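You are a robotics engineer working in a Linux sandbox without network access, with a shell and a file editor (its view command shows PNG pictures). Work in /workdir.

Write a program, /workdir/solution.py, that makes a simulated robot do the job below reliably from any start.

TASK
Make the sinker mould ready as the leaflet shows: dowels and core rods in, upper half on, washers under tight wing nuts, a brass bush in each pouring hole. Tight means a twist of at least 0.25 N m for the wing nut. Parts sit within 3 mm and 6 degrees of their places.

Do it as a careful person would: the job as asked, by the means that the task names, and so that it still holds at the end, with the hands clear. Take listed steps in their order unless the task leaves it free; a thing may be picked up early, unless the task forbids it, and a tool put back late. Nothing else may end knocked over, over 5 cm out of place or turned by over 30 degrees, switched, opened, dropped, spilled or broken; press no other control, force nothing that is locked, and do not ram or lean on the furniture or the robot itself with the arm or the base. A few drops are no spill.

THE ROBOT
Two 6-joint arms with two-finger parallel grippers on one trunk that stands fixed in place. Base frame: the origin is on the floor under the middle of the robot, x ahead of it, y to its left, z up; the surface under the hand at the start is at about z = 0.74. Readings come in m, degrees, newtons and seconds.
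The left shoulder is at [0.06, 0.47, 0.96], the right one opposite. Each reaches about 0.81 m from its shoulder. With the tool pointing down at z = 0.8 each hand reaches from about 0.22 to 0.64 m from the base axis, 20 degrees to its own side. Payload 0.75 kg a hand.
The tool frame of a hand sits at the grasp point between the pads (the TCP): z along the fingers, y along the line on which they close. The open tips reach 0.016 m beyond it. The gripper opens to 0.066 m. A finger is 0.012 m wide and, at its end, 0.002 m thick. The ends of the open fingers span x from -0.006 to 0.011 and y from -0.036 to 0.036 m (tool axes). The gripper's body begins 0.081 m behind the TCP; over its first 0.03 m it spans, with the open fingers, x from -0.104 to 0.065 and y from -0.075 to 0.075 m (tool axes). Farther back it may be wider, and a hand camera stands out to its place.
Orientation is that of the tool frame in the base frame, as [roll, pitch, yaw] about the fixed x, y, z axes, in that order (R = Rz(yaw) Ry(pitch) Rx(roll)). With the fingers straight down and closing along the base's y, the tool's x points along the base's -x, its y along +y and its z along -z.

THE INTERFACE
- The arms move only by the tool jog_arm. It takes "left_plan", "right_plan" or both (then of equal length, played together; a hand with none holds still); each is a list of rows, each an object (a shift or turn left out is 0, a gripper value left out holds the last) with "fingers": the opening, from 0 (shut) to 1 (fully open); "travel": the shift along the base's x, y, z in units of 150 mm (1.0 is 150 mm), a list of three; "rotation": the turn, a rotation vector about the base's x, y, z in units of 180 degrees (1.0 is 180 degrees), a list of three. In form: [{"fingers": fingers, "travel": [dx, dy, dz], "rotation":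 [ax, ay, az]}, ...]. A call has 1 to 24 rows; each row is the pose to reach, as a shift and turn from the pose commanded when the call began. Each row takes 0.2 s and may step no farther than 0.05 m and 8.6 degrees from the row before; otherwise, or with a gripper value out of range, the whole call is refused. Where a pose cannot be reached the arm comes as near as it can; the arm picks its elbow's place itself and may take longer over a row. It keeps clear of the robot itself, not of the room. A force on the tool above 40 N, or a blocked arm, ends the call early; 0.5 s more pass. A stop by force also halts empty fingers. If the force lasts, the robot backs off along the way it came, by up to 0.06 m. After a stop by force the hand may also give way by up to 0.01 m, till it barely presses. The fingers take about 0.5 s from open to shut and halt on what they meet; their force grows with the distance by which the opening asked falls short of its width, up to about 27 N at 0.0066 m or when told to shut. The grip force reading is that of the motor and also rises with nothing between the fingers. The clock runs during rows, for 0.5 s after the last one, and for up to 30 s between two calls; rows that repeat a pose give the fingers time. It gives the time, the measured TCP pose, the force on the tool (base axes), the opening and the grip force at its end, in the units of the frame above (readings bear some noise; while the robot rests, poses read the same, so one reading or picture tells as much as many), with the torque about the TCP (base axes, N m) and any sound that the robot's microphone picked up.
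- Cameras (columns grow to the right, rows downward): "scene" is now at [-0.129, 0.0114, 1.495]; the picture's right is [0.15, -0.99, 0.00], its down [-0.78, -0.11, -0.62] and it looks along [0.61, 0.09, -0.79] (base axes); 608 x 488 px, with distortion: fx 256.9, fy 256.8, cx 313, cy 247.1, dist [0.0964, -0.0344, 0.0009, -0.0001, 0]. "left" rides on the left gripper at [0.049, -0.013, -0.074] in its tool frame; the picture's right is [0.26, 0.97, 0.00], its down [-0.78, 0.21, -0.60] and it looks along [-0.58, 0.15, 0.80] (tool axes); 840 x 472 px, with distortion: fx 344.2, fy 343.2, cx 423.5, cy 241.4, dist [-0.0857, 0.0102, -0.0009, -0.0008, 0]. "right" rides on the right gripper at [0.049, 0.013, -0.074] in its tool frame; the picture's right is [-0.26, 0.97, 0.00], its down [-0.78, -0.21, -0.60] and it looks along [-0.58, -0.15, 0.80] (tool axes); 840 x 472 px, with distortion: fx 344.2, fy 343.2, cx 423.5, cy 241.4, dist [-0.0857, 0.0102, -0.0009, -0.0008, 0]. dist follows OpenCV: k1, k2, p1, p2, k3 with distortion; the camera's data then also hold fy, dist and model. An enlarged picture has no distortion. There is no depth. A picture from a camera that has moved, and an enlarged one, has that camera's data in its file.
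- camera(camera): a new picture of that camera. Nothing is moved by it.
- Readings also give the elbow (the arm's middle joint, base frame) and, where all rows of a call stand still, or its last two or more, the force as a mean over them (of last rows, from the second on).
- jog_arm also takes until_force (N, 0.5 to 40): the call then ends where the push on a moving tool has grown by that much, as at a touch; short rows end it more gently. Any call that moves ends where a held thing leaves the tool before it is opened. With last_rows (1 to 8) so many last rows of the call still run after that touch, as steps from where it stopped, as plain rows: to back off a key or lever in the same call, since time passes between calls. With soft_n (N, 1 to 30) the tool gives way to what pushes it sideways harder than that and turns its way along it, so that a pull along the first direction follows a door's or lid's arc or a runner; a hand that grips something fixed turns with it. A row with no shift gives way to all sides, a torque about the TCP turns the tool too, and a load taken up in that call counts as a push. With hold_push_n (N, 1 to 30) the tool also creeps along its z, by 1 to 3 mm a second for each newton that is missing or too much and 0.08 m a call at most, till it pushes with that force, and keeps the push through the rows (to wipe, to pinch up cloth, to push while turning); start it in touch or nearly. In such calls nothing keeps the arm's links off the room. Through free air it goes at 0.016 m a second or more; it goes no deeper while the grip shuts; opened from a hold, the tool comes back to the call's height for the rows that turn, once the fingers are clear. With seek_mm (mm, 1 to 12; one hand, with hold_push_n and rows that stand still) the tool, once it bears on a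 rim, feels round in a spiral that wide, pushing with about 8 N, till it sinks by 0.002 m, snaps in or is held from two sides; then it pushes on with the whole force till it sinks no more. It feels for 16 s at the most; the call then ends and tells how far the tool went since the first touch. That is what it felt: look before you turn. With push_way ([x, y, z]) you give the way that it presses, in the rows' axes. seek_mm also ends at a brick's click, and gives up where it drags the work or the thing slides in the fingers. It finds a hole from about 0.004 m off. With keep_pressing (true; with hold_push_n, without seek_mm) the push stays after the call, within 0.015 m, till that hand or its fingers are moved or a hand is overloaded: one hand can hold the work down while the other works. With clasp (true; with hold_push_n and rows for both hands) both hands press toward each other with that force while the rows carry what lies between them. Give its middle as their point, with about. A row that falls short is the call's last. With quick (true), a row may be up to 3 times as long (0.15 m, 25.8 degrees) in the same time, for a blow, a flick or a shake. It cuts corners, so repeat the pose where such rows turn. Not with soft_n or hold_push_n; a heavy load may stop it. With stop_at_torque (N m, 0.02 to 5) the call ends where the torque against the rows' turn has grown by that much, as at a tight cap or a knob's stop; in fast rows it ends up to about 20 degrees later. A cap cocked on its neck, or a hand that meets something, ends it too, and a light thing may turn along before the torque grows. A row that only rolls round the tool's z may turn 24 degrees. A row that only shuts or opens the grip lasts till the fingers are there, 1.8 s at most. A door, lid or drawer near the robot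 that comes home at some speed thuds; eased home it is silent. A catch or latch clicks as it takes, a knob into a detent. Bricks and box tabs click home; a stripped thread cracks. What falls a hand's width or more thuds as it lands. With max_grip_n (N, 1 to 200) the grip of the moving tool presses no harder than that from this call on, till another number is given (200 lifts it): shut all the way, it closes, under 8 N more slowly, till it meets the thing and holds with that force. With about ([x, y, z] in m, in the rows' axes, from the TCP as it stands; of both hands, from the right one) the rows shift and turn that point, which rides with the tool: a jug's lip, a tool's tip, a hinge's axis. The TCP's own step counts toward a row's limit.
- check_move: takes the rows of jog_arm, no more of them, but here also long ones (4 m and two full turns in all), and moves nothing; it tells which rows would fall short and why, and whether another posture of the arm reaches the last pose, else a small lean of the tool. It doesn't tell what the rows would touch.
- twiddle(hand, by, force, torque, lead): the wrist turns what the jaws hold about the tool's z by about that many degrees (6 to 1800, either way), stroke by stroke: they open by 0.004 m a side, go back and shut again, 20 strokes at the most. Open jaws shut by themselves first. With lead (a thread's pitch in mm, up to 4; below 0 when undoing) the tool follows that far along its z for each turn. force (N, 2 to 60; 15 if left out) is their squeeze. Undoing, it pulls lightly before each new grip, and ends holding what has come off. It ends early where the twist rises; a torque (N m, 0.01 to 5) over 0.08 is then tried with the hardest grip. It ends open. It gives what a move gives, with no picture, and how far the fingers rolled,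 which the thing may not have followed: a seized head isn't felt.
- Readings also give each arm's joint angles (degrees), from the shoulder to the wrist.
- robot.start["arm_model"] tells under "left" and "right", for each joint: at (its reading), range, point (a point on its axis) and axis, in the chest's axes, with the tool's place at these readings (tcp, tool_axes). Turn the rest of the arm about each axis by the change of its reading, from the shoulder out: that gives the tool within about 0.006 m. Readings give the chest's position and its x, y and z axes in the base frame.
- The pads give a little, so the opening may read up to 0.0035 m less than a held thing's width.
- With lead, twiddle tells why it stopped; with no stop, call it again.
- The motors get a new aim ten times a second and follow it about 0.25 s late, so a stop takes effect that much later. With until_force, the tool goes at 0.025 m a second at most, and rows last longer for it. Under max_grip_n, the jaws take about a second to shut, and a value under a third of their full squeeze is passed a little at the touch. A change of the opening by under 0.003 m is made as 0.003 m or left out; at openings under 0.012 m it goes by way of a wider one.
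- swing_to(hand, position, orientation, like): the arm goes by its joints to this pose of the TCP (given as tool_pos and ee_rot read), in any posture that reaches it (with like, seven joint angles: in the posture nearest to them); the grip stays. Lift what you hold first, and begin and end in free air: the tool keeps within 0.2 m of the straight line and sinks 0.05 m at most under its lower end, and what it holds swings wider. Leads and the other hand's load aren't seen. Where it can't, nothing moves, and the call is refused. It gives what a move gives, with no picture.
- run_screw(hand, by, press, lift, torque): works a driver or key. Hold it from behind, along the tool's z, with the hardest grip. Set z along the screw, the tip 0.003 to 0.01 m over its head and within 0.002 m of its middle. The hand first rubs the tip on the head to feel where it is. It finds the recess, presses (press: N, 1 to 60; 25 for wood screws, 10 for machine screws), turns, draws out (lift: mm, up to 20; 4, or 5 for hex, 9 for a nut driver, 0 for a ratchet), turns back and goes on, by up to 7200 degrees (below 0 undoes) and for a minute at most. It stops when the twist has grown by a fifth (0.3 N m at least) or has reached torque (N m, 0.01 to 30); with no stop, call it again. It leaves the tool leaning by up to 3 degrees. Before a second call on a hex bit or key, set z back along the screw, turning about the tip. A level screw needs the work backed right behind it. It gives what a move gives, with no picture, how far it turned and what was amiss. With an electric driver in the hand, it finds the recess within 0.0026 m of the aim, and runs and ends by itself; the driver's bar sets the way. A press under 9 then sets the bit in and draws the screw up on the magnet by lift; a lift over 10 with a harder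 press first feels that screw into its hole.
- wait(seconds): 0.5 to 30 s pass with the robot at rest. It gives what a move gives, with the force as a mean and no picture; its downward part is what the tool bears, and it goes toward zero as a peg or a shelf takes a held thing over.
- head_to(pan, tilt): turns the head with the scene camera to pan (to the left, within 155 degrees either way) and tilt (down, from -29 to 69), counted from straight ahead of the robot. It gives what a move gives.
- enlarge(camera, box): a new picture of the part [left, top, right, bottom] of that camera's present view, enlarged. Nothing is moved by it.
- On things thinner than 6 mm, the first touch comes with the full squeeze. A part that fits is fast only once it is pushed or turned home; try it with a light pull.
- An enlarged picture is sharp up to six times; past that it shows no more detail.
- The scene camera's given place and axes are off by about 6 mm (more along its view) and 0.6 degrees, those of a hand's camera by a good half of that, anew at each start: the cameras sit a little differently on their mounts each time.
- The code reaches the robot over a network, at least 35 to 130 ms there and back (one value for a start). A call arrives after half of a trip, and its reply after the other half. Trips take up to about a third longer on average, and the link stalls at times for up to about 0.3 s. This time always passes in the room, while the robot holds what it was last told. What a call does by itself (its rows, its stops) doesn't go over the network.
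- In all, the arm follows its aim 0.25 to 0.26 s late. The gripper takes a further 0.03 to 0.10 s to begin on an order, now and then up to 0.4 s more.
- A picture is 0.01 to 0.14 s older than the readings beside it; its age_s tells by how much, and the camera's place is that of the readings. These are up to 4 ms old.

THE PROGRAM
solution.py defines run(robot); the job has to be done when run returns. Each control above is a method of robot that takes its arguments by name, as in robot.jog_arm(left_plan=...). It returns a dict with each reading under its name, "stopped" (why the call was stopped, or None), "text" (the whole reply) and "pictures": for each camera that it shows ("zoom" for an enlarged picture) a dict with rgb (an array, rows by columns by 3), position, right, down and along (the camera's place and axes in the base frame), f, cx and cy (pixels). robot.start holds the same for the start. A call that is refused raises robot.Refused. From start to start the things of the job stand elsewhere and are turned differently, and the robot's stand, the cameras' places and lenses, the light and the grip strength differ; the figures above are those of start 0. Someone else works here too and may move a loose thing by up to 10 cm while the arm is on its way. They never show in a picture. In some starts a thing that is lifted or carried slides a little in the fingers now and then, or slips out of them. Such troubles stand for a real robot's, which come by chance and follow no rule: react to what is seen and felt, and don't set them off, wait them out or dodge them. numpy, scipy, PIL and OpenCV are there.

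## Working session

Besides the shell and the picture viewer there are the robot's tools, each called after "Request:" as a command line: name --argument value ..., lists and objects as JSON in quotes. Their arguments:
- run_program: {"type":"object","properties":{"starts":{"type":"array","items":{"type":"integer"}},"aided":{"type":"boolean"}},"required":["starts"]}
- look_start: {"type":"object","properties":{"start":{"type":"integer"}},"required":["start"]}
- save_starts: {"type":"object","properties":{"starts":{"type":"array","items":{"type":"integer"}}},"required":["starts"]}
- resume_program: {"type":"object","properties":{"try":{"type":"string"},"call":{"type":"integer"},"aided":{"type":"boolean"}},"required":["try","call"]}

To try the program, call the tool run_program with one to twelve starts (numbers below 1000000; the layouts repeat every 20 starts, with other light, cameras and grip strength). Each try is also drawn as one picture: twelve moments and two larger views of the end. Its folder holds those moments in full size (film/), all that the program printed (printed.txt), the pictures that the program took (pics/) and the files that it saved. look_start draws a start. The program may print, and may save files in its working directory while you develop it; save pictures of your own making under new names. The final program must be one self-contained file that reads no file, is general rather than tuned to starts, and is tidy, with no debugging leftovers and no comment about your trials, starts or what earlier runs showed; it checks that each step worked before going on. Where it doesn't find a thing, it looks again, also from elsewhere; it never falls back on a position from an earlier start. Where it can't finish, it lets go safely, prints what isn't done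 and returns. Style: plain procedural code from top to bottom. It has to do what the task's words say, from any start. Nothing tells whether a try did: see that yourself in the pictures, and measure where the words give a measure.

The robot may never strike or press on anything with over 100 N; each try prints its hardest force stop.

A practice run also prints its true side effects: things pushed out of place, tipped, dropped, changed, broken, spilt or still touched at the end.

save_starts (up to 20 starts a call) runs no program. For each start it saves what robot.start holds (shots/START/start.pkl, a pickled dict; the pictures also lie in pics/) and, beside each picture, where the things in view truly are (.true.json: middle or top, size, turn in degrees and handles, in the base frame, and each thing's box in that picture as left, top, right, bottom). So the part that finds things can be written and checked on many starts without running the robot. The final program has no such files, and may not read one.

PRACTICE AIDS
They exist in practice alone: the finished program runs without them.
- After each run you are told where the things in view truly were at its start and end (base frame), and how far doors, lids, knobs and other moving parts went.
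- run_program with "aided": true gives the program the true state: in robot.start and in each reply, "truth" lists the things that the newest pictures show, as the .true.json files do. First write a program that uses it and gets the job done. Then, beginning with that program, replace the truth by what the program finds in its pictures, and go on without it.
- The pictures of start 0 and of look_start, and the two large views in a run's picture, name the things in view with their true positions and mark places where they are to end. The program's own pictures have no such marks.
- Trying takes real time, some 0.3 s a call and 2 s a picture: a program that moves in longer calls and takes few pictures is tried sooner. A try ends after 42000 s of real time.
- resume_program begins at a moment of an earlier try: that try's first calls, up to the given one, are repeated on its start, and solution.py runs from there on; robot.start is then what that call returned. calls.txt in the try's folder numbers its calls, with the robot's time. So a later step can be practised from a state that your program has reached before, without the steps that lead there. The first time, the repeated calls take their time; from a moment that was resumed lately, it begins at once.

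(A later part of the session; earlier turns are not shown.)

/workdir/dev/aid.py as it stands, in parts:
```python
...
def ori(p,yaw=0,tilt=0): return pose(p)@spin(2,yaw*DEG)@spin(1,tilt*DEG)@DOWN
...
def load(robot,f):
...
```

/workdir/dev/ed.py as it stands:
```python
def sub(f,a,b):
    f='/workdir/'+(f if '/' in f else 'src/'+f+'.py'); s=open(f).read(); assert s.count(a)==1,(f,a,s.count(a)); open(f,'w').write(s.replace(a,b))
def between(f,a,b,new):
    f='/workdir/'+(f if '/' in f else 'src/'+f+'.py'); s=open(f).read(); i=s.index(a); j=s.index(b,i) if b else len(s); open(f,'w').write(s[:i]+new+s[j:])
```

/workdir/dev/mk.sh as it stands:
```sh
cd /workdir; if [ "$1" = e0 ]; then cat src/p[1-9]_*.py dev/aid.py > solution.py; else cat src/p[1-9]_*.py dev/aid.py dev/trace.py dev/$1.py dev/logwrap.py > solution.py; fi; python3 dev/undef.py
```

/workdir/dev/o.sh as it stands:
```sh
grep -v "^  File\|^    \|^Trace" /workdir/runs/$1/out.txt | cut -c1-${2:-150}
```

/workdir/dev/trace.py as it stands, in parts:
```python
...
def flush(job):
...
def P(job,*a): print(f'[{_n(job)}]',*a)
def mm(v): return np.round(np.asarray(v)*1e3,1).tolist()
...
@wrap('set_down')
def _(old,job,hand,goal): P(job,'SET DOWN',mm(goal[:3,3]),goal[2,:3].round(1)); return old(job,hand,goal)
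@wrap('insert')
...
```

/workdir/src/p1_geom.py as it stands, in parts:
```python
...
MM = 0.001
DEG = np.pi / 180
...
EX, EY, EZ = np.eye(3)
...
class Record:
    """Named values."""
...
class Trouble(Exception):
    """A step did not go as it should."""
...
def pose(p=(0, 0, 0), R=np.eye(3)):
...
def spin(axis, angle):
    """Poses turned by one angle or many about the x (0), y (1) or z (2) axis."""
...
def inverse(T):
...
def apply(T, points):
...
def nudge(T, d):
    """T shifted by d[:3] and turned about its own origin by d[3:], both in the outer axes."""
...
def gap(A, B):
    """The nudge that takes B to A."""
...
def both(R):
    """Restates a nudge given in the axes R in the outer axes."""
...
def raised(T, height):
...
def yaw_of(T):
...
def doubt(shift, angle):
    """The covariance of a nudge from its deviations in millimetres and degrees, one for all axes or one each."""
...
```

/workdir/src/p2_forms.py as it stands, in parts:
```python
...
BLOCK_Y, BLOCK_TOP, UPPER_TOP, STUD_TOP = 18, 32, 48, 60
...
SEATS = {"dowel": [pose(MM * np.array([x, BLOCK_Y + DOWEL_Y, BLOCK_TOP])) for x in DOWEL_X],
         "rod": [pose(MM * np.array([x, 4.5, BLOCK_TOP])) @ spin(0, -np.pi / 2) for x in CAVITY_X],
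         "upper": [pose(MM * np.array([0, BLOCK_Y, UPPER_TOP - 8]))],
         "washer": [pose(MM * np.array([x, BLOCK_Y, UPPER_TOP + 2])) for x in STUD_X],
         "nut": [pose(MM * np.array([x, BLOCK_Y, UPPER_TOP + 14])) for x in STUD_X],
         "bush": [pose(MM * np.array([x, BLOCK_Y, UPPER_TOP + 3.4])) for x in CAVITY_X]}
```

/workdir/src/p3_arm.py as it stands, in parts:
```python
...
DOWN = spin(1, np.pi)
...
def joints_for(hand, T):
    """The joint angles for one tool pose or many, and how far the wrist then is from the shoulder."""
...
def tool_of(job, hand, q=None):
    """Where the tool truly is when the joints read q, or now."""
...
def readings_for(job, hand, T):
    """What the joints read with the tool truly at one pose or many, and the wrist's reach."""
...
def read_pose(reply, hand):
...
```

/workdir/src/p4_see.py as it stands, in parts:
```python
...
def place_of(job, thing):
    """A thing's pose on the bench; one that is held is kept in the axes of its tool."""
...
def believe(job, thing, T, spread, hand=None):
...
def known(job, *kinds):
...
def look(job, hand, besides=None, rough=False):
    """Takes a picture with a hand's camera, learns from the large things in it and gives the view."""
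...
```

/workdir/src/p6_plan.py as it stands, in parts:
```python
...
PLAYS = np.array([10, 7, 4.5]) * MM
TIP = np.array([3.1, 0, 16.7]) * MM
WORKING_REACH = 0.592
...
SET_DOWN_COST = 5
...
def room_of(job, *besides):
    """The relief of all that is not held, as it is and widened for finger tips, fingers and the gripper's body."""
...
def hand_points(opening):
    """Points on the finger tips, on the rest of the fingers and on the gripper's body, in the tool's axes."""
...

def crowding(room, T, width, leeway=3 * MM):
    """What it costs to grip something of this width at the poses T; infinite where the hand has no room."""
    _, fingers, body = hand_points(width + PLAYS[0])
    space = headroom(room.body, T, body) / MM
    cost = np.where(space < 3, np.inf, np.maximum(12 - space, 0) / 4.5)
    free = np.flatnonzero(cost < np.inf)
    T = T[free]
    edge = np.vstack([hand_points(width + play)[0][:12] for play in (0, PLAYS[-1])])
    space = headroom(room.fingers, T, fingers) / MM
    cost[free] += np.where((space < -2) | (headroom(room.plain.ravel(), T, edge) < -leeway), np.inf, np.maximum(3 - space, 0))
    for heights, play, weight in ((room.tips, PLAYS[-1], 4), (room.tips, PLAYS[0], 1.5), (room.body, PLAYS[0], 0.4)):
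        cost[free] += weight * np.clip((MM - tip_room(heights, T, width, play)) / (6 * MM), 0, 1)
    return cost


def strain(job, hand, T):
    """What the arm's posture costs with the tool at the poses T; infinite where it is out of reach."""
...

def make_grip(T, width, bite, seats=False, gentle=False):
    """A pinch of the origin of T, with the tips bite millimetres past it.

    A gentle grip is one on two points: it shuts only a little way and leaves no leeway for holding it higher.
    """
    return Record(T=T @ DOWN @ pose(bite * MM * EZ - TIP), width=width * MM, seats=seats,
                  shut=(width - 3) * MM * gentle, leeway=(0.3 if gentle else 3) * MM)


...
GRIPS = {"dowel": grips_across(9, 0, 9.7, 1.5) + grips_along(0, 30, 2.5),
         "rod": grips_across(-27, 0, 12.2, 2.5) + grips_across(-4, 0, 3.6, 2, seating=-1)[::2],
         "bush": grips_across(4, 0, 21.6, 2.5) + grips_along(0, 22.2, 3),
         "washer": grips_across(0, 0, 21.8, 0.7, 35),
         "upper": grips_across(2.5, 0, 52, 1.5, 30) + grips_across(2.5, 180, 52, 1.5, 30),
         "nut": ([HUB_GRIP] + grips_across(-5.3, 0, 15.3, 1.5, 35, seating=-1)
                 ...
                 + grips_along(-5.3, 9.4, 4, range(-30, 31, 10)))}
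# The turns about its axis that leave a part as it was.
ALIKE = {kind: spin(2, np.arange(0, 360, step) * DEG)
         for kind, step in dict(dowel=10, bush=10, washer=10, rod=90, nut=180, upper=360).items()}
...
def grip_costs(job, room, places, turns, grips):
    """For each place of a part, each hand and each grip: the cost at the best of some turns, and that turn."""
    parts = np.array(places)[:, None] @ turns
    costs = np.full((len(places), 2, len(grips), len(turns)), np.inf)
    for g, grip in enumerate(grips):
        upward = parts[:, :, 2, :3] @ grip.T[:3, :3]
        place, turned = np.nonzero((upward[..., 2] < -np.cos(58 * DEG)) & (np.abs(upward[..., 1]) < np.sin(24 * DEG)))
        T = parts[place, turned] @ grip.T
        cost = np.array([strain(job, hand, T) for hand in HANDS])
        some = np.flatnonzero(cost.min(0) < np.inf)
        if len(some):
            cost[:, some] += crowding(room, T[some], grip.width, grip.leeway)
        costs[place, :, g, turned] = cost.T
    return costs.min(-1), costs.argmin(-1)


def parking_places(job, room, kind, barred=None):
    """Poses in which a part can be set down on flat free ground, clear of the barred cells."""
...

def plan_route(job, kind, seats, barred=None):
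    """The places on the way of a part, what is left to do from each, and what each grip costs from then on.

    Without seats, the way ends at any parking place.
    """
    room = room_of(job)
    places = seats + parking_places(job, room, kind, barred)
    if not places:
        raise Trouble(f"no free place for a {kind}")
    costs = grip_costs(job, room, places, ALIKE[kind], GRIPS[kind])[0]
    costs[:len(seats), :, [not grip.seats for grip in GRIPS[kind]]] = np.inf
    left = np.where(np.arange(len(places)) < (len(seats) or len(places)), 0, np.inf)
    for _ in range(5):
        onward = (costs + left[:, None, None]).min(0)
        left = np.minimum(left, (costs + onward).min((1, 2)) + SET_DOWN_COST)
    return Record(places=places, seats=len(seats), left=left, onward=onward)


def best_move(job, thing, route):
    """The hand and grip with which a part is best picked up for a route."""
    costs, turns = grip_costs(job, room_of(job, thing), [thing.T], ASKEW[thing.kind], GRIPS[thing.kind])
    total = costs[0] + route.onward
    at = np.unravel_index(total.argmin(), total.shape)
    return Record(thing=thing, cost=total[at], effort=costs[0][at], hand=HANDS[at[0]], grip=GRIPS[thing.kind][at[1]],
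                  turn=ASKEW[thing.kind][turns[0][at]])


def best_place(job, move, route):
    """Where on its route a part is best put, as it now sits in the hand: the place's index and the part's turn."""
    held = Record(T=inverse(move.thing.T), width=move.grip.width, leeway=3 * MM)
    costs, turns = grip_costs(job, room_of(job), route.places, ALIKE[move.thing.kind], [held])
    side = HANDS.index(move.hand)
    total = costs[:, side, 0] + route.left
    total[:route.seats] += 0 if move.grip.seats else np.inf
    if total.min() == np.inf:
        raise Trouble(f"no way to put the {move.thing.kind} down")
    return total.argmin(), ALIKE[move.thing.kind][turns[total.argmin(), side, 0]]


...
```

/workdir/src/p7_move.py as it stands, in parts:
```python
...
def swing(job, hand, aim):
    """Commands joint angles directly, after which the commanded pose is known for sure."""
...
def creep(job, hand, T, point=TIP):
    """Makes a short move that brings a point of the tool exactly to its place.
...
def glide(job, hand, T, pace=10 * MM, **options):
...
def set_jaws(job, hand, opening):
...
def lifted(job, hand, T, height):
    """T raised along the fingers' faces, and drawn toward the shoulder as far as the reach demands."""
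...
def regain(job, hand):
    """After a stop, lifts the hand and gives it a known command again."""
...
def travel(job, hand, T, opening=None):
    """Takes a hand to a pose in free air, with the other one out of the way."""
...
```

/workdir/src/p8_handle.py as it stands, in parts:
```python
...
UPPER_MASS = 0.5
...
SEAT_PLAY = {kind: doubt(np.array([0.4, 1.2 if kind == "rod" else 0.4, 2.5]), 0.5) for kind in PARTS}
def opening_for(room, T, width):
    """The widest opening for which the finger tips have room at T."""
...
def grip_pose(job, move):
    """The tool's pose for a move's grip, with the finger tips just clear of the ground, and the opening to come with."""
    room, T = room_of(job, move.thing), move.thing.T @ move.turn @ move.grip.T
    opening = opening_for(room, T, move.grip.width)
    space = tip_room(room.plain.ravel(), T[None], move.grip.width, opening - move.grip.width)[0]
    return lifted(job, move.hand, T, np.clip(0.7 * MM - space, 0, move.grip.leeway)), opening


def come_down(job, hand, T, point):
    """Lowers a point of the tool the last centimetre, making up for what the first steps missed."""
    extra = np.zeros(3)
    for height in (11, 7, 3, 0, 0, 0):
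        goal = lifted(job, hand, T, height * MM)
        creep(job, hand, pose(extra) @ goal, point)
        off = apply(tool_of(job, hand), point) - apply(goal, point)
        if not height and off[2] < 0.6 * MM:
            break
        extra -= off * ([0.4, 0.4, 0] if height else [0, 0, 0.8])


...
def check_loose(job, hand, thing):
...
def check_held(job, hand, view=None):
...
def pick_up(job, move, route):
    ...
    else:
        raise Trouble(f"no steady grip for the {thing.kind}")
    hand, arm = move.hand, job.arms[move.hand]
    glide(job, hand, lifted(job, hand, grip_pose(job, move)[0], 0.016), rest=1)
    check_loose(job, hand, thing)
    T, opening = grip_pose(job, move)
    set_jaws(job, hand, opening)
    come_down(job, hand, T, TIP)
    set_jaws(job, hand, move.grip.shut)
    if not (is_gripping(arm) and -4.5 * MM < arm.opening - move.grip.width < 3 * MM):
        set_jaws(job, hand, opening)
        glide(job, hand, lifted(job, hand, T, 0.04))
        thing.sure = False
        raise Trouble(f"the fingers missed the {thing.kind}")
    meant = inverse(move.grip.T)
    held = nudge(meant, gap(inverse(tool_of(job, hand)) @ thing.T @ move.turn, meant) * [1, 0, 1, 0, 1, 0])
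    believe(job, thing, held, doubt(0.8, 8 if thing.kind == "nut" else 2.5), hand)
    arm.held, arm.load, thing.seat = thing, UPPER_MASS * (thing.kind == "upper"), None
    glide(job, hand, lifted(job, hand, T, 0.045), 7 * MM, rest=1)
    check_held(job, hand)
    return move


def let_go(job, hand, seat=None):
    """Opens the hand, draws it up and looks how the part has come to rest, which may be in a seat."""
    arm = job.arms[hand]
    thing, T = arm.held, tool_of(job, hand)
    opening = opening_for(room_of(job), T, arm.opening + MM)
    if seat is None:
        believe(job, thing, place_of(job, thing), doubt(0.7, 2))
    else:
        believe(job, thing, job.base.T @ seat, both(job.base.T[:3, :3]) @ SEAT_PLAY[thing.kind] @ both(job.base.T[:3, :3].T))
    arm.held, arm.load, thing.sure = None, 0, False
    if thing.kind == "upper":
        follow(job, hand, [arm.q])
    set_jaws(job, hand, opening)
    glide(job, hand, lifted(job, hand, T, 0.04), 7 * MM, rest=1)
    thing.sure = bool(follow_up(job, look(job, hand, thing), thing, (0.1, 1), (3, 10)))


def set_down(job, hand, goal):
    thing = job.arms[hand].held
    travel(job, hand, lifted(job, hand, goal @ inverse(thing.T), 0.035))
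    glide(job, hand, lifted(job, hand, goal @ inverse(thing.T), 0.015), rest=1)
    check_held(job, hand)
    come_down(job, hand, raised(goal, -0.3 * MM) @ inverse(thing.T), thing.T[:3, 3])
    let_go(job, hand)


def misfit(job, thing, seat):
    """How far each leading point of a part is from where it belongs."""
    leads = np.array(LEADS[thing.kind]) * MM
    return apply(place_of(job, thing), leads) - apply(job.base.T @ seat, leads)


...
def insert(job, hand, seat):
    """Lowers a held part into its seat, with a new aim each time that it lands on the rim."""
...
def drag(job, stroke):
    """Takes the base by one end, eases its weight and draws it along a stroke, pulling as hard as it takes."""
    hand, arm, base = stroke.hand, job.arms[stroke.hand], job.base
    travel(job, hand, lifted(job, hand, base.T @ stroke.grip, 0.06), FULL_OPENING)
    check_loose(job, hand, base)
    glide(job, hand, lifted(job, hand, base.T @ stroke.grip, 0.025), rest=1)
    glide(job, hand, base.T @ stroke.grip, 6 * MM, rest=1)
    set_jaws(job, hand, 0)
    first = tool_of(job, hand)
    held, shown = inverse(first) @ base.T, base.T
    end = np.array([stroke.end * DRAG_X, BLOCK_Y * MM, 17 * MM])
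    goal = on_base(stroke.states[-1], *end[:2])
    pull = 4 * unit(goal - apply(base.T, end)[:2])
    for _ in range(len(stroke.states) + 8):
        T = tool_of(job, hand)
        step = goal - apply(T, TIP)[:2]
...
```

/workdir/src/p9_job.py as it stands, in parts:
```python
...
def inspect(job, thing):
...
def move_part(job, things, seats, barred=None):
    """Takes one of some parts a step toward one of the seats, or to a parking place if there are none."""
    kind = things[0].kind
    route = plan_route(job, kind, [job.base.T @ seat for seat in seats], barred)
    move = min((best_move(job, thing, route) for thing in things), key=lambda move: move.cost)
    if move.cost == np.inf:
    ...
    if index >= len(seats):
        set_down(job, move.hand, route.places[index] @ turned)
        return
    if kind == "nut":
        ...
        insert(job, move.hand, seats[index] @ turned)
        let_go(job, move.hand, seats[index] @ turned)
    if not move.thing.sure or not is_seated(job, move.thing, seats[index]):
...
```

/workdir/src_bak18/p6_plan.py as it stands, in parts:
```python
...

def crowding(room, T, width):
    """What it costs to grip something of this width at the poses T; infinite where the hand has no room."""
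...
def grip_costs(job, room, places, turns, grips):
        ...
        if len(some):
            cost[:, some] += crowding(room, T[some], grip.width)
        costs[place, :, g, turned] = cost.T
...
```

View /workdir/m.png

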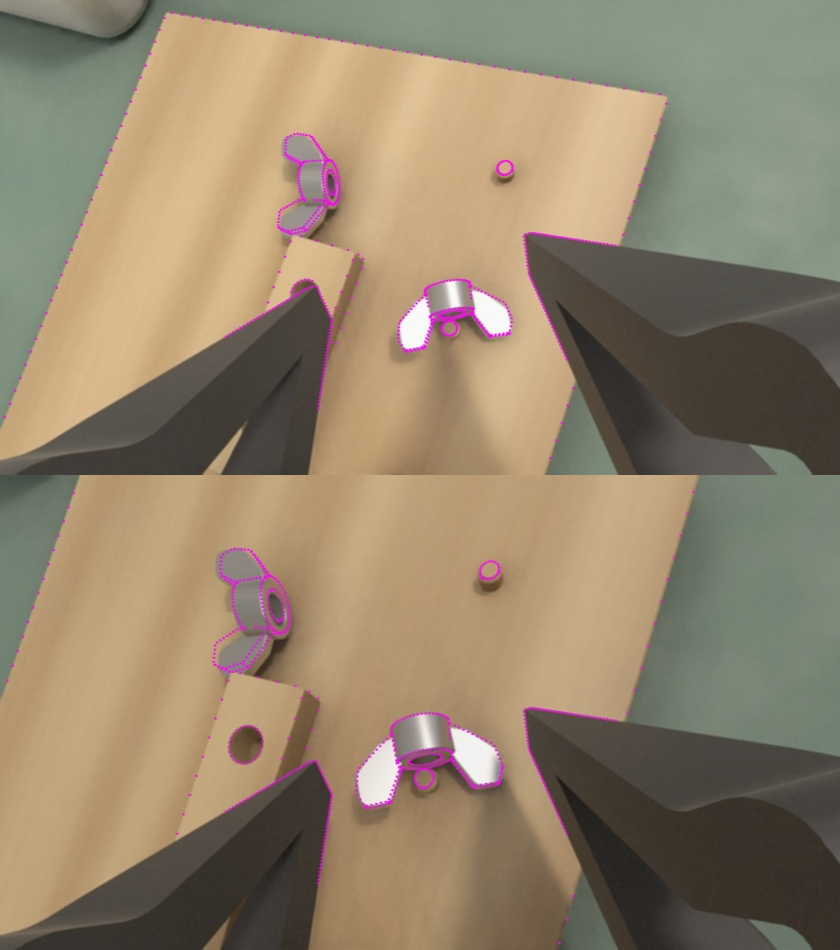

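```bash
cd /workdir; bash dev/mk.sh e0; python3 - <<'E'
import sys; sys.path.insert(0,'dev')
from replay import *
job=load(None,'/workdir/runs/024_start55/c14.pkl')
nut=job.arms['right'].held
print(apply(nut.T,np.array([[19.2,0,5.2],[-19.2,0,5.2],[0,0,-5.3]])*MM)/MM, nut.T[:3,:3])
print(apply(inverse(GRIPS['nut'][43].T),np.array([[19.2,0,5.2],[-19.2,0,5.2],[0,0,-5.3]])*MM)/MM)
E
ls runs/022_start55 runs/021_start55 | head -80; bash dev/o.sh 022_start55 200
```

```text
UNDEFINED screw_on in move_part
[[  0.48 -19.2   13.36]
 [  0.48  19.2   13.36]
 [  8.18   0.    20.51]] [[-0.   -0.68 -0.73]
 [-1.    0.    0.  ]
 [ 0.    0.73 -0.68]]
[[  2.82 -19.2   11.92]
 [  2.82  19.2   11.92]
 [ 10.24   0.    19.34]]
runs/021_start55:
c131.pkl
c148.pkl
c161.pkl
c5.pkl
c60.pkl
c96.pkl
calls.txt
film
film.png
log.pkl
out.txt
pics
printed.txt
solution.py
v100.jpg
v109.jpg
v112.jpg
v117.jpg
v131.jpg
v134.jpg
v136.jpg
v148.jpg
v150.jpg
v152.jpg
v18.jpg
v21.jpg
v22.jpg
v27.jpg
v28.jpg
v5.jpg
v50.jpg
v51.jpg
v60.jpg
v62.jpg
v64.jpg
v7.jpg
v72.jpg
v74.jpg
v79.jpg
v9.jpg
v96.jpg
v98.jpg

runs/022_start55:
c0.pkl
c16.pkl
calls.txt
film
film.png
log.pkl
out.txt
pics
printed.txt
solution.py
v15.jpg
v3.jpg
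v5.jpg
[0] PICK nut [379.9, -259.5, 761.1] up [-0.02, 1.0, 0.0] right grip 43 cost 9.6/2.0
[3]   see nut  0.77 w177 [-2.1, -1.4, -1.0, 1.6, -2.1, -2.0] err[4.7, 5.1, 0.1] tilt 90/90
[5]   see nut  0.72 w183 [0.2, -0.0, -0.5, 2.9, -4.2, -0.6] err[4.9, 5.0, -0.5] tilt 89/90
[6]   jaws 48.4 -> 48.6 N 0.0
[13]   jaws 35.4 -> 37.5 N 9.3
[15]   see nut held 0.76 w178 [1.3, 0.7, 0.6, -6.2, 1.1, 4.2] err[3.9, 5.4, -0.2] tilt 91/92
[15] SET DOWN [270.0, 60.0, 750.0] [0. 0. 1.]
<run_path>.Trouble: the right arm stopped: out of reach
```

```bash
cd /workdir; cat > dev/e10.py <<'E'
def screw_on(*a): pass
def run(robot):
    job=load(robot,'/workdir/runs/021_start55/c131.pkl')
    for a in job.arms.values(): a.asked=a.opening
    b=known(job,'nut board')[0]; hand='right'; arm=job.arms[hand]
    p=apply(b.T,[-.01,.045,.012]); print(mm(p),yaw_of(b.T)/DEG)
    for lean,yaw,o in ((0,0,.01),(-25,0,.01),(-45,0,.01),(25,180,.01),(45,180,.01),(0,180,.01),(-45,90,.048),(45,-90,.048),(-45,-45,.048)):
        T=ori(p,yaw,lean); tips=hand_points(o)[0][:12]; T=raised(T,p[2]-apply(T,tips)[:,2].min())
        try: travel(job,hand,raised(T,.04),o)
        except Trouble as e: print(lean,yaw,e); continue
        look(job,hand); glide(job,hand,raised(T,.016),rest=1); look(job,hand); out=[]
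        for h in (11,7,4,2,0,-2,-4,-6):
            creep(job,hand,raised(T,h*MM)); z=apply(inverse(b.T)@tool_of(job,hand),tips)[:,2]/MM-12
            out.append((h,round(float(z.min()),1),round(float(arm.force[2]),1)))
        look(job,hand); z=apply(inverse(b.T)@tool_of(job,hand),tips)[:,2]/MM-12
        P(job,lean,yaw,out,z.round(1)); glide(job,hand,raised(T,.04))
E
bash dev/mk.sh e10
```

```text
(no output)
```

Request:
resume_program --try "021_start55" --call 431

```text
start 55: the program ran to its end; ended at 760 s after 130 calls; force stops 0; side effects: none; picture: runs/025_start55/film.png
truly, at the start (base frame, m): sinker mould base middle [0.398, 0.07, 0.77], turned 95.0 degrees; core rod middle [0.366, 0.441, 0.758], turned -163.0 degrees; brass sprue bush middle [0.462, 0.439, 0.763], turned 139.0 degrees; core rod middle [0.477, 0.533, 0.751], turned -5.0 degrees; brass sprue bush middle [0.573, 0.482, 0.751], turned 88.0 degrees; core rod middle [0.389, 0.37, 0.758], turned -91.0 degrees; brass sprue bush middle [0.499, 0.369, 0.765], turned -91.0 degrees; core rod middle [0.388, 0.324, 0.758], turned -91.0 degrees; brass sprue bush middle [0.412, 0.416, 0.763], turned -3.0 degrees; core rod middle [0.388, 0.278, 0.758], turned -91.0 degrees; brass sprue bush middle [0.411, 0.453, 0.763], turned -179.0 degrees; upper mould half middle [0.501, -0.226, 0.76], turned -87.0 degrees; steel dowel middle [0.347, -0.311, 0.767], turned -63.0 degrees; thick washer middle [0.367, -0.142, 0.761], turned -87.0 degrees; steel dowel middle [0.444, -0.19, 0.767], turned 66.0 degrees; thick washer middle [0.37, -0.202, 0.761], turned -87.0 degrees
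truly, at the end (base frame, m): sinker mould base middle [0.362, 0.048, 0.77], turned 111.0 degrees; core rod middle [0.383, -0.017, 0.772], turned 110.0 degrees; brass sprue bush middle [0.462, 0.439, 0.763], turned 139.0 degrees; core rod middle [0.335, 0.11, 0.772], turned 110.0 degrees; brass sprue bush middle [0.573, 0.482, 0.751], turned 88.0 degrees; core rod middle [0.347, 0.078, 0.772], turned 110.0 degrees; brass sprue bush middle [0.499, 0.369, 0.765], turned -91.0 degrees; core rod middle [0.371, 0.015, 0.772], turned 110.0 degrees; brass sprue bush middle [0.412, 0.416, 0.763], turned -3.0 degrees; core rod middle [0.359, 0.046, 0.772], turned 110.0 degrees; brass sprue bush middle [0.411, 0.453, 0.763], turned -179.0 degrees; upper mould half middle [0.346, 0.041, 0.78], turned 110.0 degrees; thick washer middle [0.382, -0.058, 0.79], turned -88.0 degrees; steel dowel middle [0.3, 0.12, 0.772], turned 167.0 degrees; thick washer middle [0.308, 0.141, 0.79], turned 142.0 degrees; wing nut middle [0.444, -0.292, 0.76], turned 109.0 degrees
```

```bash
cd /workdir; bash dev/o.sh 025_start55 330
```

```text
[485.2, -210.6, 752.0] -86.6104157676491
[14] 0 0 [(11, 12.0, 0.3), (7, 6.1, -1.3), (4, 5.8, 0.0), (2, 2.4, -0.2), (0, 1.0, 0.3), (-2, -0.1, 3.8), (-4, -0.2, 5.6), (-6, -0.2, 8.8)] [ 0.1  0.  -0.1 -0.1 -0.2 -0.3  0.3  0.3  0.1  0.1 -0.  -0. ]
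[28] -25 0 [(11, 9.5, -0.7), (7, 7.5, -0.5), (4, 4.2, -1.0), (2, 3.2, -0.4), (0, 0.5, 3.1), (-2, 0.4, 5.2), (-4, 0.4, 5.4), (-6, 0.4, 5.8)] [5.1 5.  2.8 2.7 0.6 0.5 5.8 5.9 3.5 3.6 1.3 1.4]
[42] -45 0 [(11, 10.6, -1.8), (7, 7.8, -1.8), (4, 5.7, -1.7), (2, 1.9, 4.4), (0, 0.7, -0.2), (-2, 0.7, -0.5), (-4, 0.6, 3.5), (-6, 0.5, 4.7)] [7.4 7.3 4.1 4.  0.7 0.7 7.8 7.9 4.5 4.6 1.2 1.2]
[57] 25 180 [(11, 10.6, -1.6), (7, 6.4, -0.1), (4, 4.9, -0.4), (2, 3.2, -2.0), (0, 0.7, 3.8), (-2, 0.4, 3.8), (-4, 0.4, 6.1), (-6, 0.4, 7.4)] [1.2 1.3 3.4 3.5 5.6 5.7 0.5 0.4 2.7 2.6 4.9 4.8]
[71] 45 180 [(11, 10.9, -2.8), (7, 9.2, 0.7), (4, 4.5, 4.7), (2, 1.4, -0.6), (0, 1.3, 1.8), (-2, 1.3, 1.8), (-4, 1.2, 3.0), (-6, 1.3, 12.4)] [0.8 0.8 4.3 4.3 7.8 7.8 0.7 0.7 4.2 4.2 7.8 7.7]
[85] 0 180 [(11, 10.9, -0.8), (7, 7.5, -1.0), (4, 5.3, 0.6), (2, 1.7, -0.7), (0, 1.3, 2.0), (-2, -0.3, 3.1), (-4, -0.3, 5.8), (-6, -0.3, 7.2)] [ 0.   0.   0.2  0.2  0.4  0.4 -0.2 -0.3 -0.  -0.1  0.2  0.1]
[99] -45 90 [(11, 10.7, -0.9), (7, 6.7, -1.5), (4, 4.9, -0.1), (2, 1.9, -1.3), (0, 1.2, 3.7), (-2, 0.5, 2.4), (-4, 0.5, 3.2), (-6, 0.5, 7.5)] [8.5 8.5 5.  5.1 1.6 1.6 7.5 7.5 4.1 4.  0.6 0.6]
[114] 45 -90 [(11, 12.2, -1.1), (7, 6.9, -0.9), (4, 4.9, -2.0), (2, 3.8, 4.4), (0, 1.4, 2.5), (-2, 1.4, 4.0), (-4, 1.1, 6.0), (-6, 1.4, 9.1)] [0.7 0.7 4.2 4.2 7.8 7.7 1.  1.  4.5 4.5 8.1 8.1]
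[129] -45 -45 [(11, 11.0, -1.5), (7, 8.0, -0.8), (4, 4.0, -1.1), (2, 2.8, -1.1), (0, 2.2, 4.0), (-2, 0.9, 2.3), (-4, 0.9, 4.7), (-6, 0.8, 7.5)] [7.7 7.7 4.2 4.2 0.8 0.8 8.6 8.6 5.2 5.2 1.7 1.7]
```

```bash
cd /workdir; bash dev/mk.sh e0; python3 - <<'E'
import sys; sys.path.insert(0,'dev')
from replay import *
job=load(None,'/workdir/runs/024_start55/c14.pkl')
L=pickle.load(open('runs/024_start55/log.pkl','rb')); b=known(job,'nut board')[0]
for n,k,d in L[6:]:
    if 'right_tool_pos' not in d: continue
    q=joints_for('right',read_pose(d,'right'))[0]; T=inverse(b.T)@tool_of(job,'right',q); o=d['right_opening']
    p=apply(T,hand_points(o)[0][[0,5,6,11]])/MM
    print(n,p.round(1).tolist(),d['right_wrist_force'])
j0=load(None,'/workdir/runs/024_start55/c0.pkl')
print([ (apply(inverse(b.T),t.T[:3,3])/MM).round(1) for t in known(j0,'nut')])
E
```

```text
UNDEFINED screw_on in move_part
jog_arm [[18.9, -47.2, 31.1], [24.5, -42.7, 38.2], [42.3, -89.7, 27.8], [49.5, -88.2, 34.6]] [0.6, 0.4, 3.2]
swing_to [[18.8, -47.1, 27.0], [24.7, -43.1, 34.0], [41.0, -89.9, 21.1], [48.4, -88.9, 27.7]] [3.6, 4.5, -3.0]
swing_to [[17.5, -46.1, 23.9], [23.5, -42.0, 30.7], [39.9, -88.7, 17.3], [47.5, -87.6, 23.7]] [2.7, 5.1, -1.6]
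swing_to [[17.9, -46.4, 20.1], [24.0, -42.2, 26.8], [40.7, -88.9, 13.4], [48.4, -87.7, 19.7]] [2.3, 7.4, 1.9]
swing_to [[17.5, -43.7, 19.8], [23.4, -39.7, 26.8], [39.9, -86.5, 13.5], [47.3, -85.5, 20.1]] [-4.7, -8.4, 9.2]
swing_to [[16.9, -43.9, 19.6], [22.9, -39.8, 26.5], [39.8, -86.4, 13.3], [47.4, -85.3, 19.7]] [1.7, 6.4, 8.2]
swing_to [[16.0, -44.0, 19.9], [22.0, -39.8, 26.7], [39.8, -86.3, 13.2], [47.5, -85.0, 19.5]] [-1.3, 4.6, 13.3]
jog_arm [[18.9, -47.6, 19.0], [24.9, -43.4, 25.8], [36.7, -79.6, 13.6], [44.4, -78.4, 19.9]] [0.5, 2.4, 9.5]
jog_arm [[21.9, -51.6, 35.0], [27.8, -47.4, 41.9], [38.5, -82.0, 30.2], [46.1, -80.8, 36.6]] [0.2, 1.1, -1.4]
[array([ 32.7, -63. ,  21.1]), array([65.3,  4.3, 20.7])]
```

```bash
cd /workdir; cat > dev/e10.py <<'E'
def screw_on(*a): pass
def dgrip(lean,flip,z0=-3.3):
    # tool from +y, leaning toward the wings; its lowest corner on the wings' face
    R=(spin(0,-(90-lean)*DEG)@spin(2,(90 if flip else -90)*DEG)@DOWN)
    c=[apply(R,np.array([x,0,16.7])*MM) for x in (-1.75,8.1)]; c=min(c,key=lambda p:p[1])
    return Record(T=pose(np.array([0,1.2,z0])*MM-c)@R,width=15*MM,seats=False,shut=0,leeway=0)
def level(nut):
    a=np.arctan2(-nut.T[2,0],nut.T[2,1]); r=(a+np.pi/2)%np.pi-np.pi/2
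    return spin(2,a)@pose([-3.9*MM*r,0,0]),r
def tt(job,nut):
    r=[e[2] for e in job.robot._log if 'truth' in e[2]][-1]
    return [(x['centre'],x['yaw'],x['tilt']) for x in sorted([t for t in r['truth'] if t['name']=='wing nut'],key=lambda t:np.linalg.norm(t['centre']-place_of(job,nut)[:3,3]))[:1]]
def trial(job,nut,lean,shut):
    hand='right'; arm=job.arms[hand]
    def goal(g): return nut.T@level(nut)[0]@g.T
    gs=[dgrip(lean,f) for f in (0,1)]; cs=[(strain(job,hand,goal(g)[None])+crowding(room_of(job,nut),goal(g)[None],g.width))[0] for g in gs]
    g=gs[np.argmin(cs)]; P(job,'TRIAL',mm(nut.T[:3,3]),lean,shut,np.round(cs,1))
    if min(cs)==np.inf: return
    travel(job,hand,raised(goal(g),.05),.0205); check_loose(job,hand,nut)
    glide(job,hand,raised(goal(g),.016),rest=1); check_loose(job,hand,nut); T=goal(g); T0=nut.T@level(nut)[0]
    come_down(job,hand,T,TIP); P(job,' roll',round(level(nut)[1]/DEG),'tips',mm(apply(inverse(T0)@tool_of(job,hand),hand_points(arm.opening)[0][[0,5,6,11]])),tt(job,nut))
    look(job,hand,nut)
    set_jaws(job,hand,shut); P(job,tt(job,nut))
    believe(job,nut,inverse(g.T),doubt(1.2,5),hand); arm.held=nut
    try:
        glide(job,hand,raised(T,.045),7*MM,rest=1); check_held(job,hand)
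        swing(job,hand,arm.aim+np.eye(6)[4]*.4); swing(job,hand,arm.aim-np.eye(6)[4]*.4); check_held(job,hand)
        glide(job,hand,raised(T,.015),rest=1); come_down(job,hand,T0@inverse(nut.T),TIP); let_go(job,hand)
    except Trouble as e:
        P(job,'FAIL',e); arm.held=None; believe(job,nut,T0,doubt(3,10)); regain(job,hand); set_jaws(job,hand,.066); inspect(job,nut)
def run(robot):
    job=load(robot,'/workdir/runs/021_start55/c131.pkl')
    for a in job.arms.values(): a.asked=a.opening
    for lean,shut in ((20,0),(40,0),(40,.0115)):
        for nut in known(job,'nut'):
            try: trial(job,nut,lean,shut)
            except Trouble as e: P(job,e)
    flush(job)
E
bash dev/mk.sh e10; python3 - <<'E'
import sys; sys.path.insert(0,'dev')
from replay import *
for f in (0,1):
    g=dgrip(30,f); print(g.T[:3,:3].round(2), apply(g.T,hand_points(.015)[0][[0,5,6,11]])/MM)
E
```

```text
[[-0.    1.    0.  ]
 [ 0.5   0.   -0.87]
 [-0.87 -0.   -0.5 ]] [[ -7.5    1.2   -3.3 ]
 [ -9.2    6.13 -11.83]
 [  7.5    1.2   -3.3 ]
 [  9.2    6.13 -11.83]]
[[-0.   -1.    0.  ]
 [-0.5   0.   -0.87]
 [ 0.87 -0.   -0.5 ]] [[  7.5    6.13 -11.83]
 [  9.2    1.2   -3.3 ]
 [ -7.5    6.13 -11.83]
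 [ -9.2    1.2   -3.3 ]]
```

Request:
resume_program --try "021_start55" --call 431 --aided true

```text
start 55: the program ran to its end; ended at 735 s after 98 calls; force stops 0; side effects: none; picture: runs/026_start55/film.png
truly, at the start (base frame, m): sinker mould base middle [0.398, 0.07, 0.77], turned 95.0 degrees; core rod middle [0.366, 0.441, 0.758], turned -163.0 degrees; brass sprue bush middle [0.462, 0.439, 0.763], turned 139.0 degrees; core rod middle [0.477, 0.533, 0.751], turned -5.0 degrees; brass sprue bush middle [0.573, 0.482, 0.751], turned 88.0 degrees; core rod middle [0.389, 0.37, 0.758], turned -91.0 degrees; brass sprue bush middle [0.499, 0.369, 0.765], turned -91.0 degrees; core rod middle [0.388, 0.324, 0.758], turned -91.0 degrees; brass sprue bush middle [0.412, 0.416, 0.763], turned -3.0 degrees; core rod middle [0.388, 0.278, 0.758], turned -91.0 degrees; brass sprue bush middle [0.411, 0.453, 0.763], turned -179.0 degrees; upper mould half middle [0.501, -0.226, 0.76], turned -87.0 degrees; steel dowel middle [0.347, -0.311, 0.767], turned -63.0 degrees; thick washer middle [0.367, -0.142, 0.761], turned -87.0 degrees; steel dowel middle [0.444, -0.19, 0.767], turned 66.0 degrees; thick washer middle [0.37, -0.202, 0.761], turned -87.0 degrees
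truly, at the end (base frame, m): sinker mould base middle [0.362, 0.048, 0.77], turned 111.0 degrees; core rod middle [0.383, -0.017, 0.772], turned 110.0 degrees; brass sprue bush middle [0.462, 0.439, 0.763], turned 139.0 degrees; core rod middle [0.335, 0.11, 0.772], turned 110.0 degrees; brass sprue bush middle [0.573, 0.482, 0.751], turned 88.0 degrees; core rod middle [0.347, 0.078, 0.772], turned 110.0 degrees; brass sprue bush middle [0.499, 0.369, 0.765], turned -91.0 degrees; core rod middle [0.371, 0.015, 0.772], turned 110.0 degrees; brass sprue bush middle [0.412, 0.416, 0.763], turned -3.0 degrees; core rod middle [0.359, 0.046, 0.772], turned 110.0 degrees; brass sprue bush middle [0.411, 0.453, 0.763], turned -179.0 degrees; upper mould half middle [0.346, 0.041, 0.78], turned 110.0 degrees; thick washer middle [0.382, -0.058, 0.79], turned -88.0 degrees; steel dowel middle [0.3, 0.12, 0.772], turned 167.0 degrees; thick washer middle [0.308, 0.141, 0.79], turned 142.0 degrees; wing nut middle [0.431, -0.3, 0.76], turned 124.0 degrees
```

```bash
cd /workdir; bash dev/o.sh 026_start55 230
```

```text
[0] TRIAL [379.9, -259.5, 761.1] 20 0 [0.5 0.6]
[2]   see nut  0.81 w92 [-2.6, -1.1, -0.4, 2.7, 1.1, 0.6] err[4.3, 5.3, 0.7] tilt 87/90
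[4]   see nut  0.79 w110 [-0.6, -0.1, 0.0, 3.3, 0.0, -0.2] err[3.8, 5.2, 0.6] tilt 84/90
[8]  roll 4 tips [[-10.2, 2.3, -3.2], [-11.9, 5.6, -12.5], [10.5, 1.4, -3.6], [12.2, 4.5, -12.9]] [([0.375, -0.265, 0.76], -147.0, 90)]
[10]   jaws 0.0 -> 0.0 N 25.8
[10] [([0.376, -0.265, 0.76], -145.0, 90)]
[12]   see nut held NOT SEEN [0.0, 0.0, 0.0, 0.0, 0.0, 0.0] err[1.1, 5.8, 46.4] tilt 84/90
[12] FAIL the nut is not seen in the hand
[13]   jaws 66.0 -> 65.9 N 0.1
[15] inspect nut True [380.8, -259.4, 760.3] err[4.8, 5.6, 0.3] tilt 87/90
[15] TRIAL [448.9, -288.0, 760.7] 20 0 [0.4 inf]
[17]   see nut  0.80 w111 [-0.0, 1.2, 0.1, 0.4, -2.2, 0.4] err[5.9, 6.2, 0.8] tilt 86/90
[19]   see nut  0.78 w108 [0.3, 0.3, 0.2, 0.0, -3.1, -0.6] err[6.1, 6.5, 1.0] tilt 83/90
[24]  roll 3 tips [[-10.5, 1.4, -2.6], [-12.2, 4.7, -11.8], [9.7, 1.4, -2.5], [11.4, 4.7, -11.8]] [([0.444, -0.294, 0.76], 109.0, 95)]
[26] the right arm stopped: stopped in row 1 (right hand): the held thing left the tool; the commanded pose is now the measured one
[26] TRIAL [380.8, -259.4, 760.3] 40 0 [1.4 1.6]
[30]   see nut  0.78 w123 [0.2, 0.3, -0.4, -0.7, 0.7, 1.8] err[5.0, 5.9, -0.2] tilt 88/90
[32]   see nut  0.74 w137 [-0.1, -0.0, 0.0, -1.5, 1.7, 0.6] err[4.9, 5.8, -0.1] tilt 88/90
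[38]  roll -15 tips [[-11.9, 3.4, -3.8], [-13.6, 9.7, -11.5], [9.2, 3.1, -4.1], [10.9, 9.3, -11.7]] [([0.376, -0.266, 0.76], -145.0, 90)]
[40]   jaws 0.0 -> 11.3 N 33.0
[40] [([0.378, -0.264, 0.76], -145.0, 90)]
[41] FAIL the right arm stopped: stopped in row 4 (right hand): the held thing left the tool; the commanded pose is now the measured one
[44]   jaws 66.0 -> 65.9 N 0.0
[46] inspect nut True [381.4, -260.4, 758.1] err[5.4, 5.6, -1.9] tilt 90/90
[46] TRIAL [449.1, -286.5, 761.0] 40 0 [1.3 inf]
[48]   see nut  0.79 w126 [0.8, -2.6, -1.2, 14.2, 13.8, 7.6] err[6.0, 5.9, -0.2] tilt 91/90
[50]   see nut  0.77 w135 [0.1, 0.3, 0.2, 1.2, -0.0, -0.1] err[6.1, 6.1, 0.1] tilt 90/90
[56]  roll -17 tips [[-11.0, 2.8, -1.8], [-12.7, 9.0, -9.5], [9.2, 2.7, -1.8], [10.9, 8.9, -9.5]] [([0.443, -0.294, 0.76], 115.0, 91)]
[58]   jaws 0.0 -> 0.0 N 24.4
[58] [([0.433, -0.296, 0.76], 119.0, 90)]
[60]   see nut held NOT SEEN [0.0, 0.0, 0.0, 0.0, 0.0, 0.0] err[17.8, 9.5, 46.0] tilt 90/90
[60] FAIL the nut is not seen in the hand
[61]   jaws 66.0 -> 65.9 N 0.1
[63] inspect nut True [438.7, -289.8, 759.3] err[5.7, 6.2, -0.7] tilt 89/90
[63] TRIAL [381.4, -260.4, 758.1] 40 0.0115 [1.6 1.8]
[65]   see nut  0.82 w88 [-0.5, -0.6, -0.1, -0.0, 0.6, 0.4] err[4.9, 5.1, -2.0] tilt 90/90
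[67]   see nut  0.73 w130 [0.0, 0.1, 0.6, -0.2, 0.7, -0.2] err[4.9, 5.1, -1.4] tilt 89/90
[73]  roll 10 tips [[-12.3, 4.3, -4.1], [-14.0, 10.5, -11.7], [8.0, 3.8, -4.4], [9.7, 9.9, -12.1]] [([0.378, -0.265, 0.76], -143.0, 90)]
[75]   jaws 11.5 -> 13.2 N 6.4
[75] [([0.379, -0.264, 0.76], -143.0, 91)]
[76] FAIL the right arm stopped: stopped in row 4 (right hand): the held thing left the tool; the commanded pose is now the measured one
[79]   jaws 66.0 -> 65.9 N 0.1
[81] inspect nut True [382.7, -260.3, 757.2] err[4.7, 5.7, -2.8] tilt 92/90
[81] TRIAL [438.7, -289.8, 759.3] 40 0.0115 [1.9 inf]
[83]   see nut  0.80 w115 [-0.1, 0.2, 0.4, 0.8, 0.9, -0.5] err[5.6, 6.3, -0.3] tilt 89/90
[85]   see nut  0.77 w135 [-0.1, 0.2, 0.6, 0.4, 0.4, -0.4] err[5.5, 6.5, 0.3] tilt 89/90
[91]  roll 10 tips [[-11.2, 2.9, -1.6], [-12.9, 9.0, -9.2], [9.7, 2.9, -1.6], [11.4, 9.0, -9.3]] [([0.434, -0.297, 0.76], 119.0, 90)]
[93]   jaws 11.5 -> 11.9 N 0.2
[93] [([0.43, -0.298, 0.76], 123.0, 90)]
[95]   see nut held NOT SEEN [0.0, 0.0, 0.0, 0.0, 0.0, 0.0] err[9.8, 10.3, 44.9] tilt 89/90
[95] FAIL the nut is not seen in the hand
[96]   jaws 66.0 -> 65.5 N 0.0
[98] inspect nut True [437.4, -294.1, 759.2] err[6.4, 5.9, -0.8] tilt 89/90
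```

```bash
cd /workdir
python3 - <<'E'
import sys; sys.path.insert(0,'dev')
from ed import *
between('p6_plan','def make_grip','# The turns about its axis','''def make_grip(T, width, bite, seats=False, roll=24):
    """A pinch of the origin of T, with the tips bite millimetres past it and the jaws up to roll degrees off level."""
    return Record(T=T @ DOWN @ pose(bite * MM * EZ - TIP), width=width * MM, seats=seats, roll=roll * DEG)


def grips_across(height, heading, width, bite, widest=180, seats=True):
    """Grips at a height on a part's axis that lean from it by up to widest degrees."""
    return [make_grip(pose(height * MM * EZ) @ spin(2, heading * DEG) @ spin(1, lean * DEG), width, bite, seats)
            for lean in range(-widest, widest + (widest < 180), 5)]


def grips_along(height, width, bite, headings=(0,), roll=24):
    """Grips of a part by its ends."""
    return [make_grip(pose(height * MM * EZ) @ spin(2, heading * DEG) @ spin(0, side * DEG), width, bite, roll=roll)
            for heading in headings for side in (-90, 90)]


HUB_GRIP = make_grip(pose(np.array([-1.6, 0, -5.3]) * MM), 15.3, 1.5, seats=True)
GRIPS = {"dowel": grips_across(9, 0, 9.7, 1.5) + grips_along(0, 30, 2.5),
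         "rod": grips_across(-27, 0, 12.2, 2.5) + grips_across(-4, 0, 3.6, 2, seats=False)[::2],
         "bush": grips_across(4, 0, 21.6, 2.5) + grips_along(0, 22.2, 3),
         "washer": grips_across(0, 0, 21.8, 0.7, 35),
         "upper": grips_across(2.5, 0, 52, 1.5, 30) + grips_across(2.5, 180, 52, 1.5, 30),
         "nut": ([HUB_GRIP] + grips_across(-5.3, 0, 15.3, 1.5, 35, seats=False)
                 + grips_along(-5.3, 9.4, 0.5, range(-30, 31, 15), roll=65))}
''')
sub('p6_plan','''        place, turned = np.nonzero((upward[..., 2] < -np.cos(58 * DEG)) & (np.abs(upward[..., 1]) < np.sin(24 * DEG)))''',
'''        place, turned = np.nonzero((upward[..., 2] < -np.cos(max(grip.roll, 58 * DEG)))
                                   & (np.abs(upward[..., 1]) < np.sin(grip.roll)))''')
sub('p6_plan','crowding(room, T[some], grip.width, grip.leeway)','crowding(room, T[some], grip.width)')
sub('p6_plan','def crowding(room, T, width, leeway=3 * MM):','def crowding(room, T, width):')
sub('p6_plan','edge) < -leeway)','edge) < -LEEWAY)')
sub('p6_plan','TIP = np.array','LEEWAY = 3 * MM\nTIP = np.array')
sub('p6_plan','held = Record(T=inverse(move.thing.T), width=move.grip.width, leeway=3 * MM)','held = Record(T=inverse(move.thing.T), width=move.grip.width, roll=move.grip.roll)')
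between('p6_plan','def plan_route','def best_move','''def tipping_places(job):
    """Poses on the mould from which a nut falls upright, and those it falls into.

    A nut on its side can only be held by its end faces, and the hand has to roll far to raise it: that takes a high place.
    """
    upright = [job.base.T @ pose(np.array([x, BLOCK_Y, UPPER_TOP + 10]) * MM) @ spin(2, yaw * DEG)
               for x in (-51, -17, 17, 51) for yaw in range(0, 360, 15)]
    edge = pose(np.array([0, -7.75, -10]) * MM)
    ways = (edge @ spin(0, 30 * DEG) @ inverse(edge), np.eye(4))
    return ([T @ way @ spin(2, turned * DEG) for T in upright for turned in range(-30, 31, 15)] for way in ways)


def plan_route(job, kind, seats, barred=None):
    """The places on the way of a part, what is left to do from each, and what each grip costs from then on.

    Without seats, the way ends at any parking place.
    """
    room = room_of(job)
    places = seats + parking_places(job, room, kind, barred)
    if not places:
        raise Trouble(f"no free place for a {kind}")
    put = grip_costs(job, room, places, ALIKE[kind], GRIPS[kind])[0]
    put[:len(seats), :, [not grip.seats for grip in GRIPS[kind]]] = np.inf
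    rests, take = places, put
    if kind == "nut" and seats:
        tipped, fallen = tipping_places(job)
        put = np.vstack([put, grip_costs(job, room, tipped, ALIKE[kind], GRIPS[kind])[0]])
        put[len(places):, :, [grip.width > 10 * MM for grip in GRIPS[kind]]] = np.inf
        take = np.vstack([take, grip_costs(job, room, fallen, ALIKE[kind], GRIPS[kind])[0]])
        places, rests = places + tipped, rests + fallen
    left = np.where(np.arange(len(places)) < (len(seats) or len(places)), 0, np.inf)
    for _ in range(5):
        onward = (put + left[:, None, None]).min(0)
        left = np.minimum(left, (take + onward).min((1, 2)) + SET_DOWN_COST)
    return Record(places=places, rests=rests, seats=len(seats), left=left, onward=onward)


''')
sub('p8_handle','np.clip(0.7 * MM - space, 0, move.grip.leeway)','np.clip(0.7 * MM - space, 0, LEEWAY)')
sub('p8_handle','set_jaws(job, hand, move.grip.shut)','set_jaws(job, hand, 0)')
sub('p8_handle','''    arm.held, arm.load, thing.seat = thing, UPPER_MASS * (thing.kind == "upper"), None''','''    arm.held, arm.width, arm.load, thing.seat = thing, move.grip.width, UPPER_MASS * (thing.kind == "upper"), None''')
between('p8_handle','def let_go','    arm.held, arm.load, thing.sure','''def let_go(job, hand, rest, spread):
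    """Opens the hand, draws it up and looks how the part has come to rest, which should be at the pose rest."""
    arm = job.arms[hand]
    thing, T = arm.held, tool_of(job, hand)
    opening = opening_for(room_of(job), T, arm.width)
    believe(job, thing, rest, spread)
''')
between('p8_handle','def set_down','def misfit','''def set_down(job, hand, goal, rest):
    """Lets a held part go at the pose goal, from which it falls into the pose rest."""
    thing = job.arms[hand].held
    travel(job, hand, raised(goal, 0.035) @ inverse(thing.T))
    glide(job, hand, raised(goal, 0.015) @ inverse(thing.T), rest=1)
    check_held(job, hand)
    come_down(job, hand, raised(goal, -0.5 * MM) @ inverse(thing.T), thing.T[:3, 3])
    let_go(job, hand, nudge(rest, np.r_[gap(place_of(job, thing), goal)[:2], 0, 0, 0, 0]), doubt(0.8, 2))


''')
sub('p8_handle','goal = lifted(job, hand, T, height * MM)\n        creep','goal = lifted(job, hand, T, height * MM) if abs(T[2, 1]) < 0.5 else raised(T, height * MM)\n        creep')
sub('p8_handle','travel(job, hand, raised(goal, 0.035) @ inverse(thing.T))','travel(job, hand, lifted(job, hand, raised(goal, 0.015) @ inverse(thing.T), 0.02))')
sub('p9_job','set_down(job, move.hand, route.places[index] @ turned)','set_down(job, move.hand, route.places[index] @ turned, route.rests[index] @ turned)')
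sub('p9_job','let_go(job, move.hand, seats[index] @ turned)','''axes = both(job.base.T[:3, :3])
        let_go(job, move.hand, job.base.T @ seats[index] @ turned, axes @ SEAT_PLAY[kind] @ axes.T)''')
sub('dev/trace.py','''def _(old,job,hand,goal): P(job,'SET DOWN',mm(goal[:3,3]),goal[2,:3].round(1)); return old(job,hand,goal)''','''def _(old,job,hand,goal,rest): P(job,'SET DOWN',mm(goal[:3,3]),goal[2,:3].round(1),'q',(readings_for(job,hand,goal@inverse(job.arms[hand].held.T))[0]/DEG).round()); return old(job,hand,goal,rest)''')
E
bash dev/mk.sh e0; cat > /tmp/t.py <<'E'
import sys; sys.path.insert(0,'dev')
from replay import *
job=load(None,'/workdir/runs/021_start55/c131.pkl')
t=time.time(); route=plan_route(job,'nut',[job.base.T@s for s in SEATS['nut']]); print(time.time()-t,len(route.places))
print(route.onward.round(1))
for nut in known(job,'nut'):
    m=best_move(job,nut,route); print(m.hand,m.cost,m.effort,[g is m.grip for g in GRIPS['nut']].index(True))
    T0=nut.T; nut.T=inverse(m.grip.T); nut.hand=m.hand; i,tu=best_place(job,m,route); T=route.places[i]@tu@m.grip.T
    print(i,T[:3].round(2),readings_for(job,m.hand,T)[0]/DEG,crowding(room_of(job),T[None],m.grip.width)); nut.T=T0; nut.hand=None
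E
python3 /tmp/t.py
```

```text
UNDEFINED screw_on in move_part
0.765312671661377 1058
[[ 0.4  7.2  6.6  6.2  6.   5.8  5.5  5.4  5.4  5.4  5.5  5.6  5.8  6.   6.4  7.1 31.2 31.1 31.2 31.1 31.1 31.1 31.1 31.2 31.1 31.2]
 [ 0.5  7.3  6.6  6.3  6.   5.8  5.6  5.5  5.5  5.5  5.6  5.7  5.8  6.2  6.4  7.1 31.1 31.3 31.1 31.3 31.2 31.3 31.2 31.3 31.2 31.4]]
right 31.377275935559123 0.05740658371606083 21
700 [[-0.36  0.47  0.81  0.34]
 [ 0.93  0.18  0.31  0.02]
 [ 0.    0.87 -0.5   0.8 ]] [  74.33   44.51   95.34  -96.86   45.27 -136.31] [3.42]
right 31.329772946944036 0.16141572635363816 20
815 [[ 0.11 -0.5   0.86  0.34]
 [-0.99 -0.05  0.09  0.03]
 [ 0.   -0.87 -0.5   0.8 ]] [ 77.39  50.95  80.84 -77.96  58.4   34.44] [3.42]
```

```bash
cd /workdir; python3 - <<'E'
import sys; sys.path.insert(0,'dev')
from ed import *
sub('p6_plan','''        put[len(places):, :, [grip.width > 10 * MM for grip in GRIPS[kind]]] = np.inf
''','')
E
bash dev/mk.sh e8
```

```text
(no output)
```

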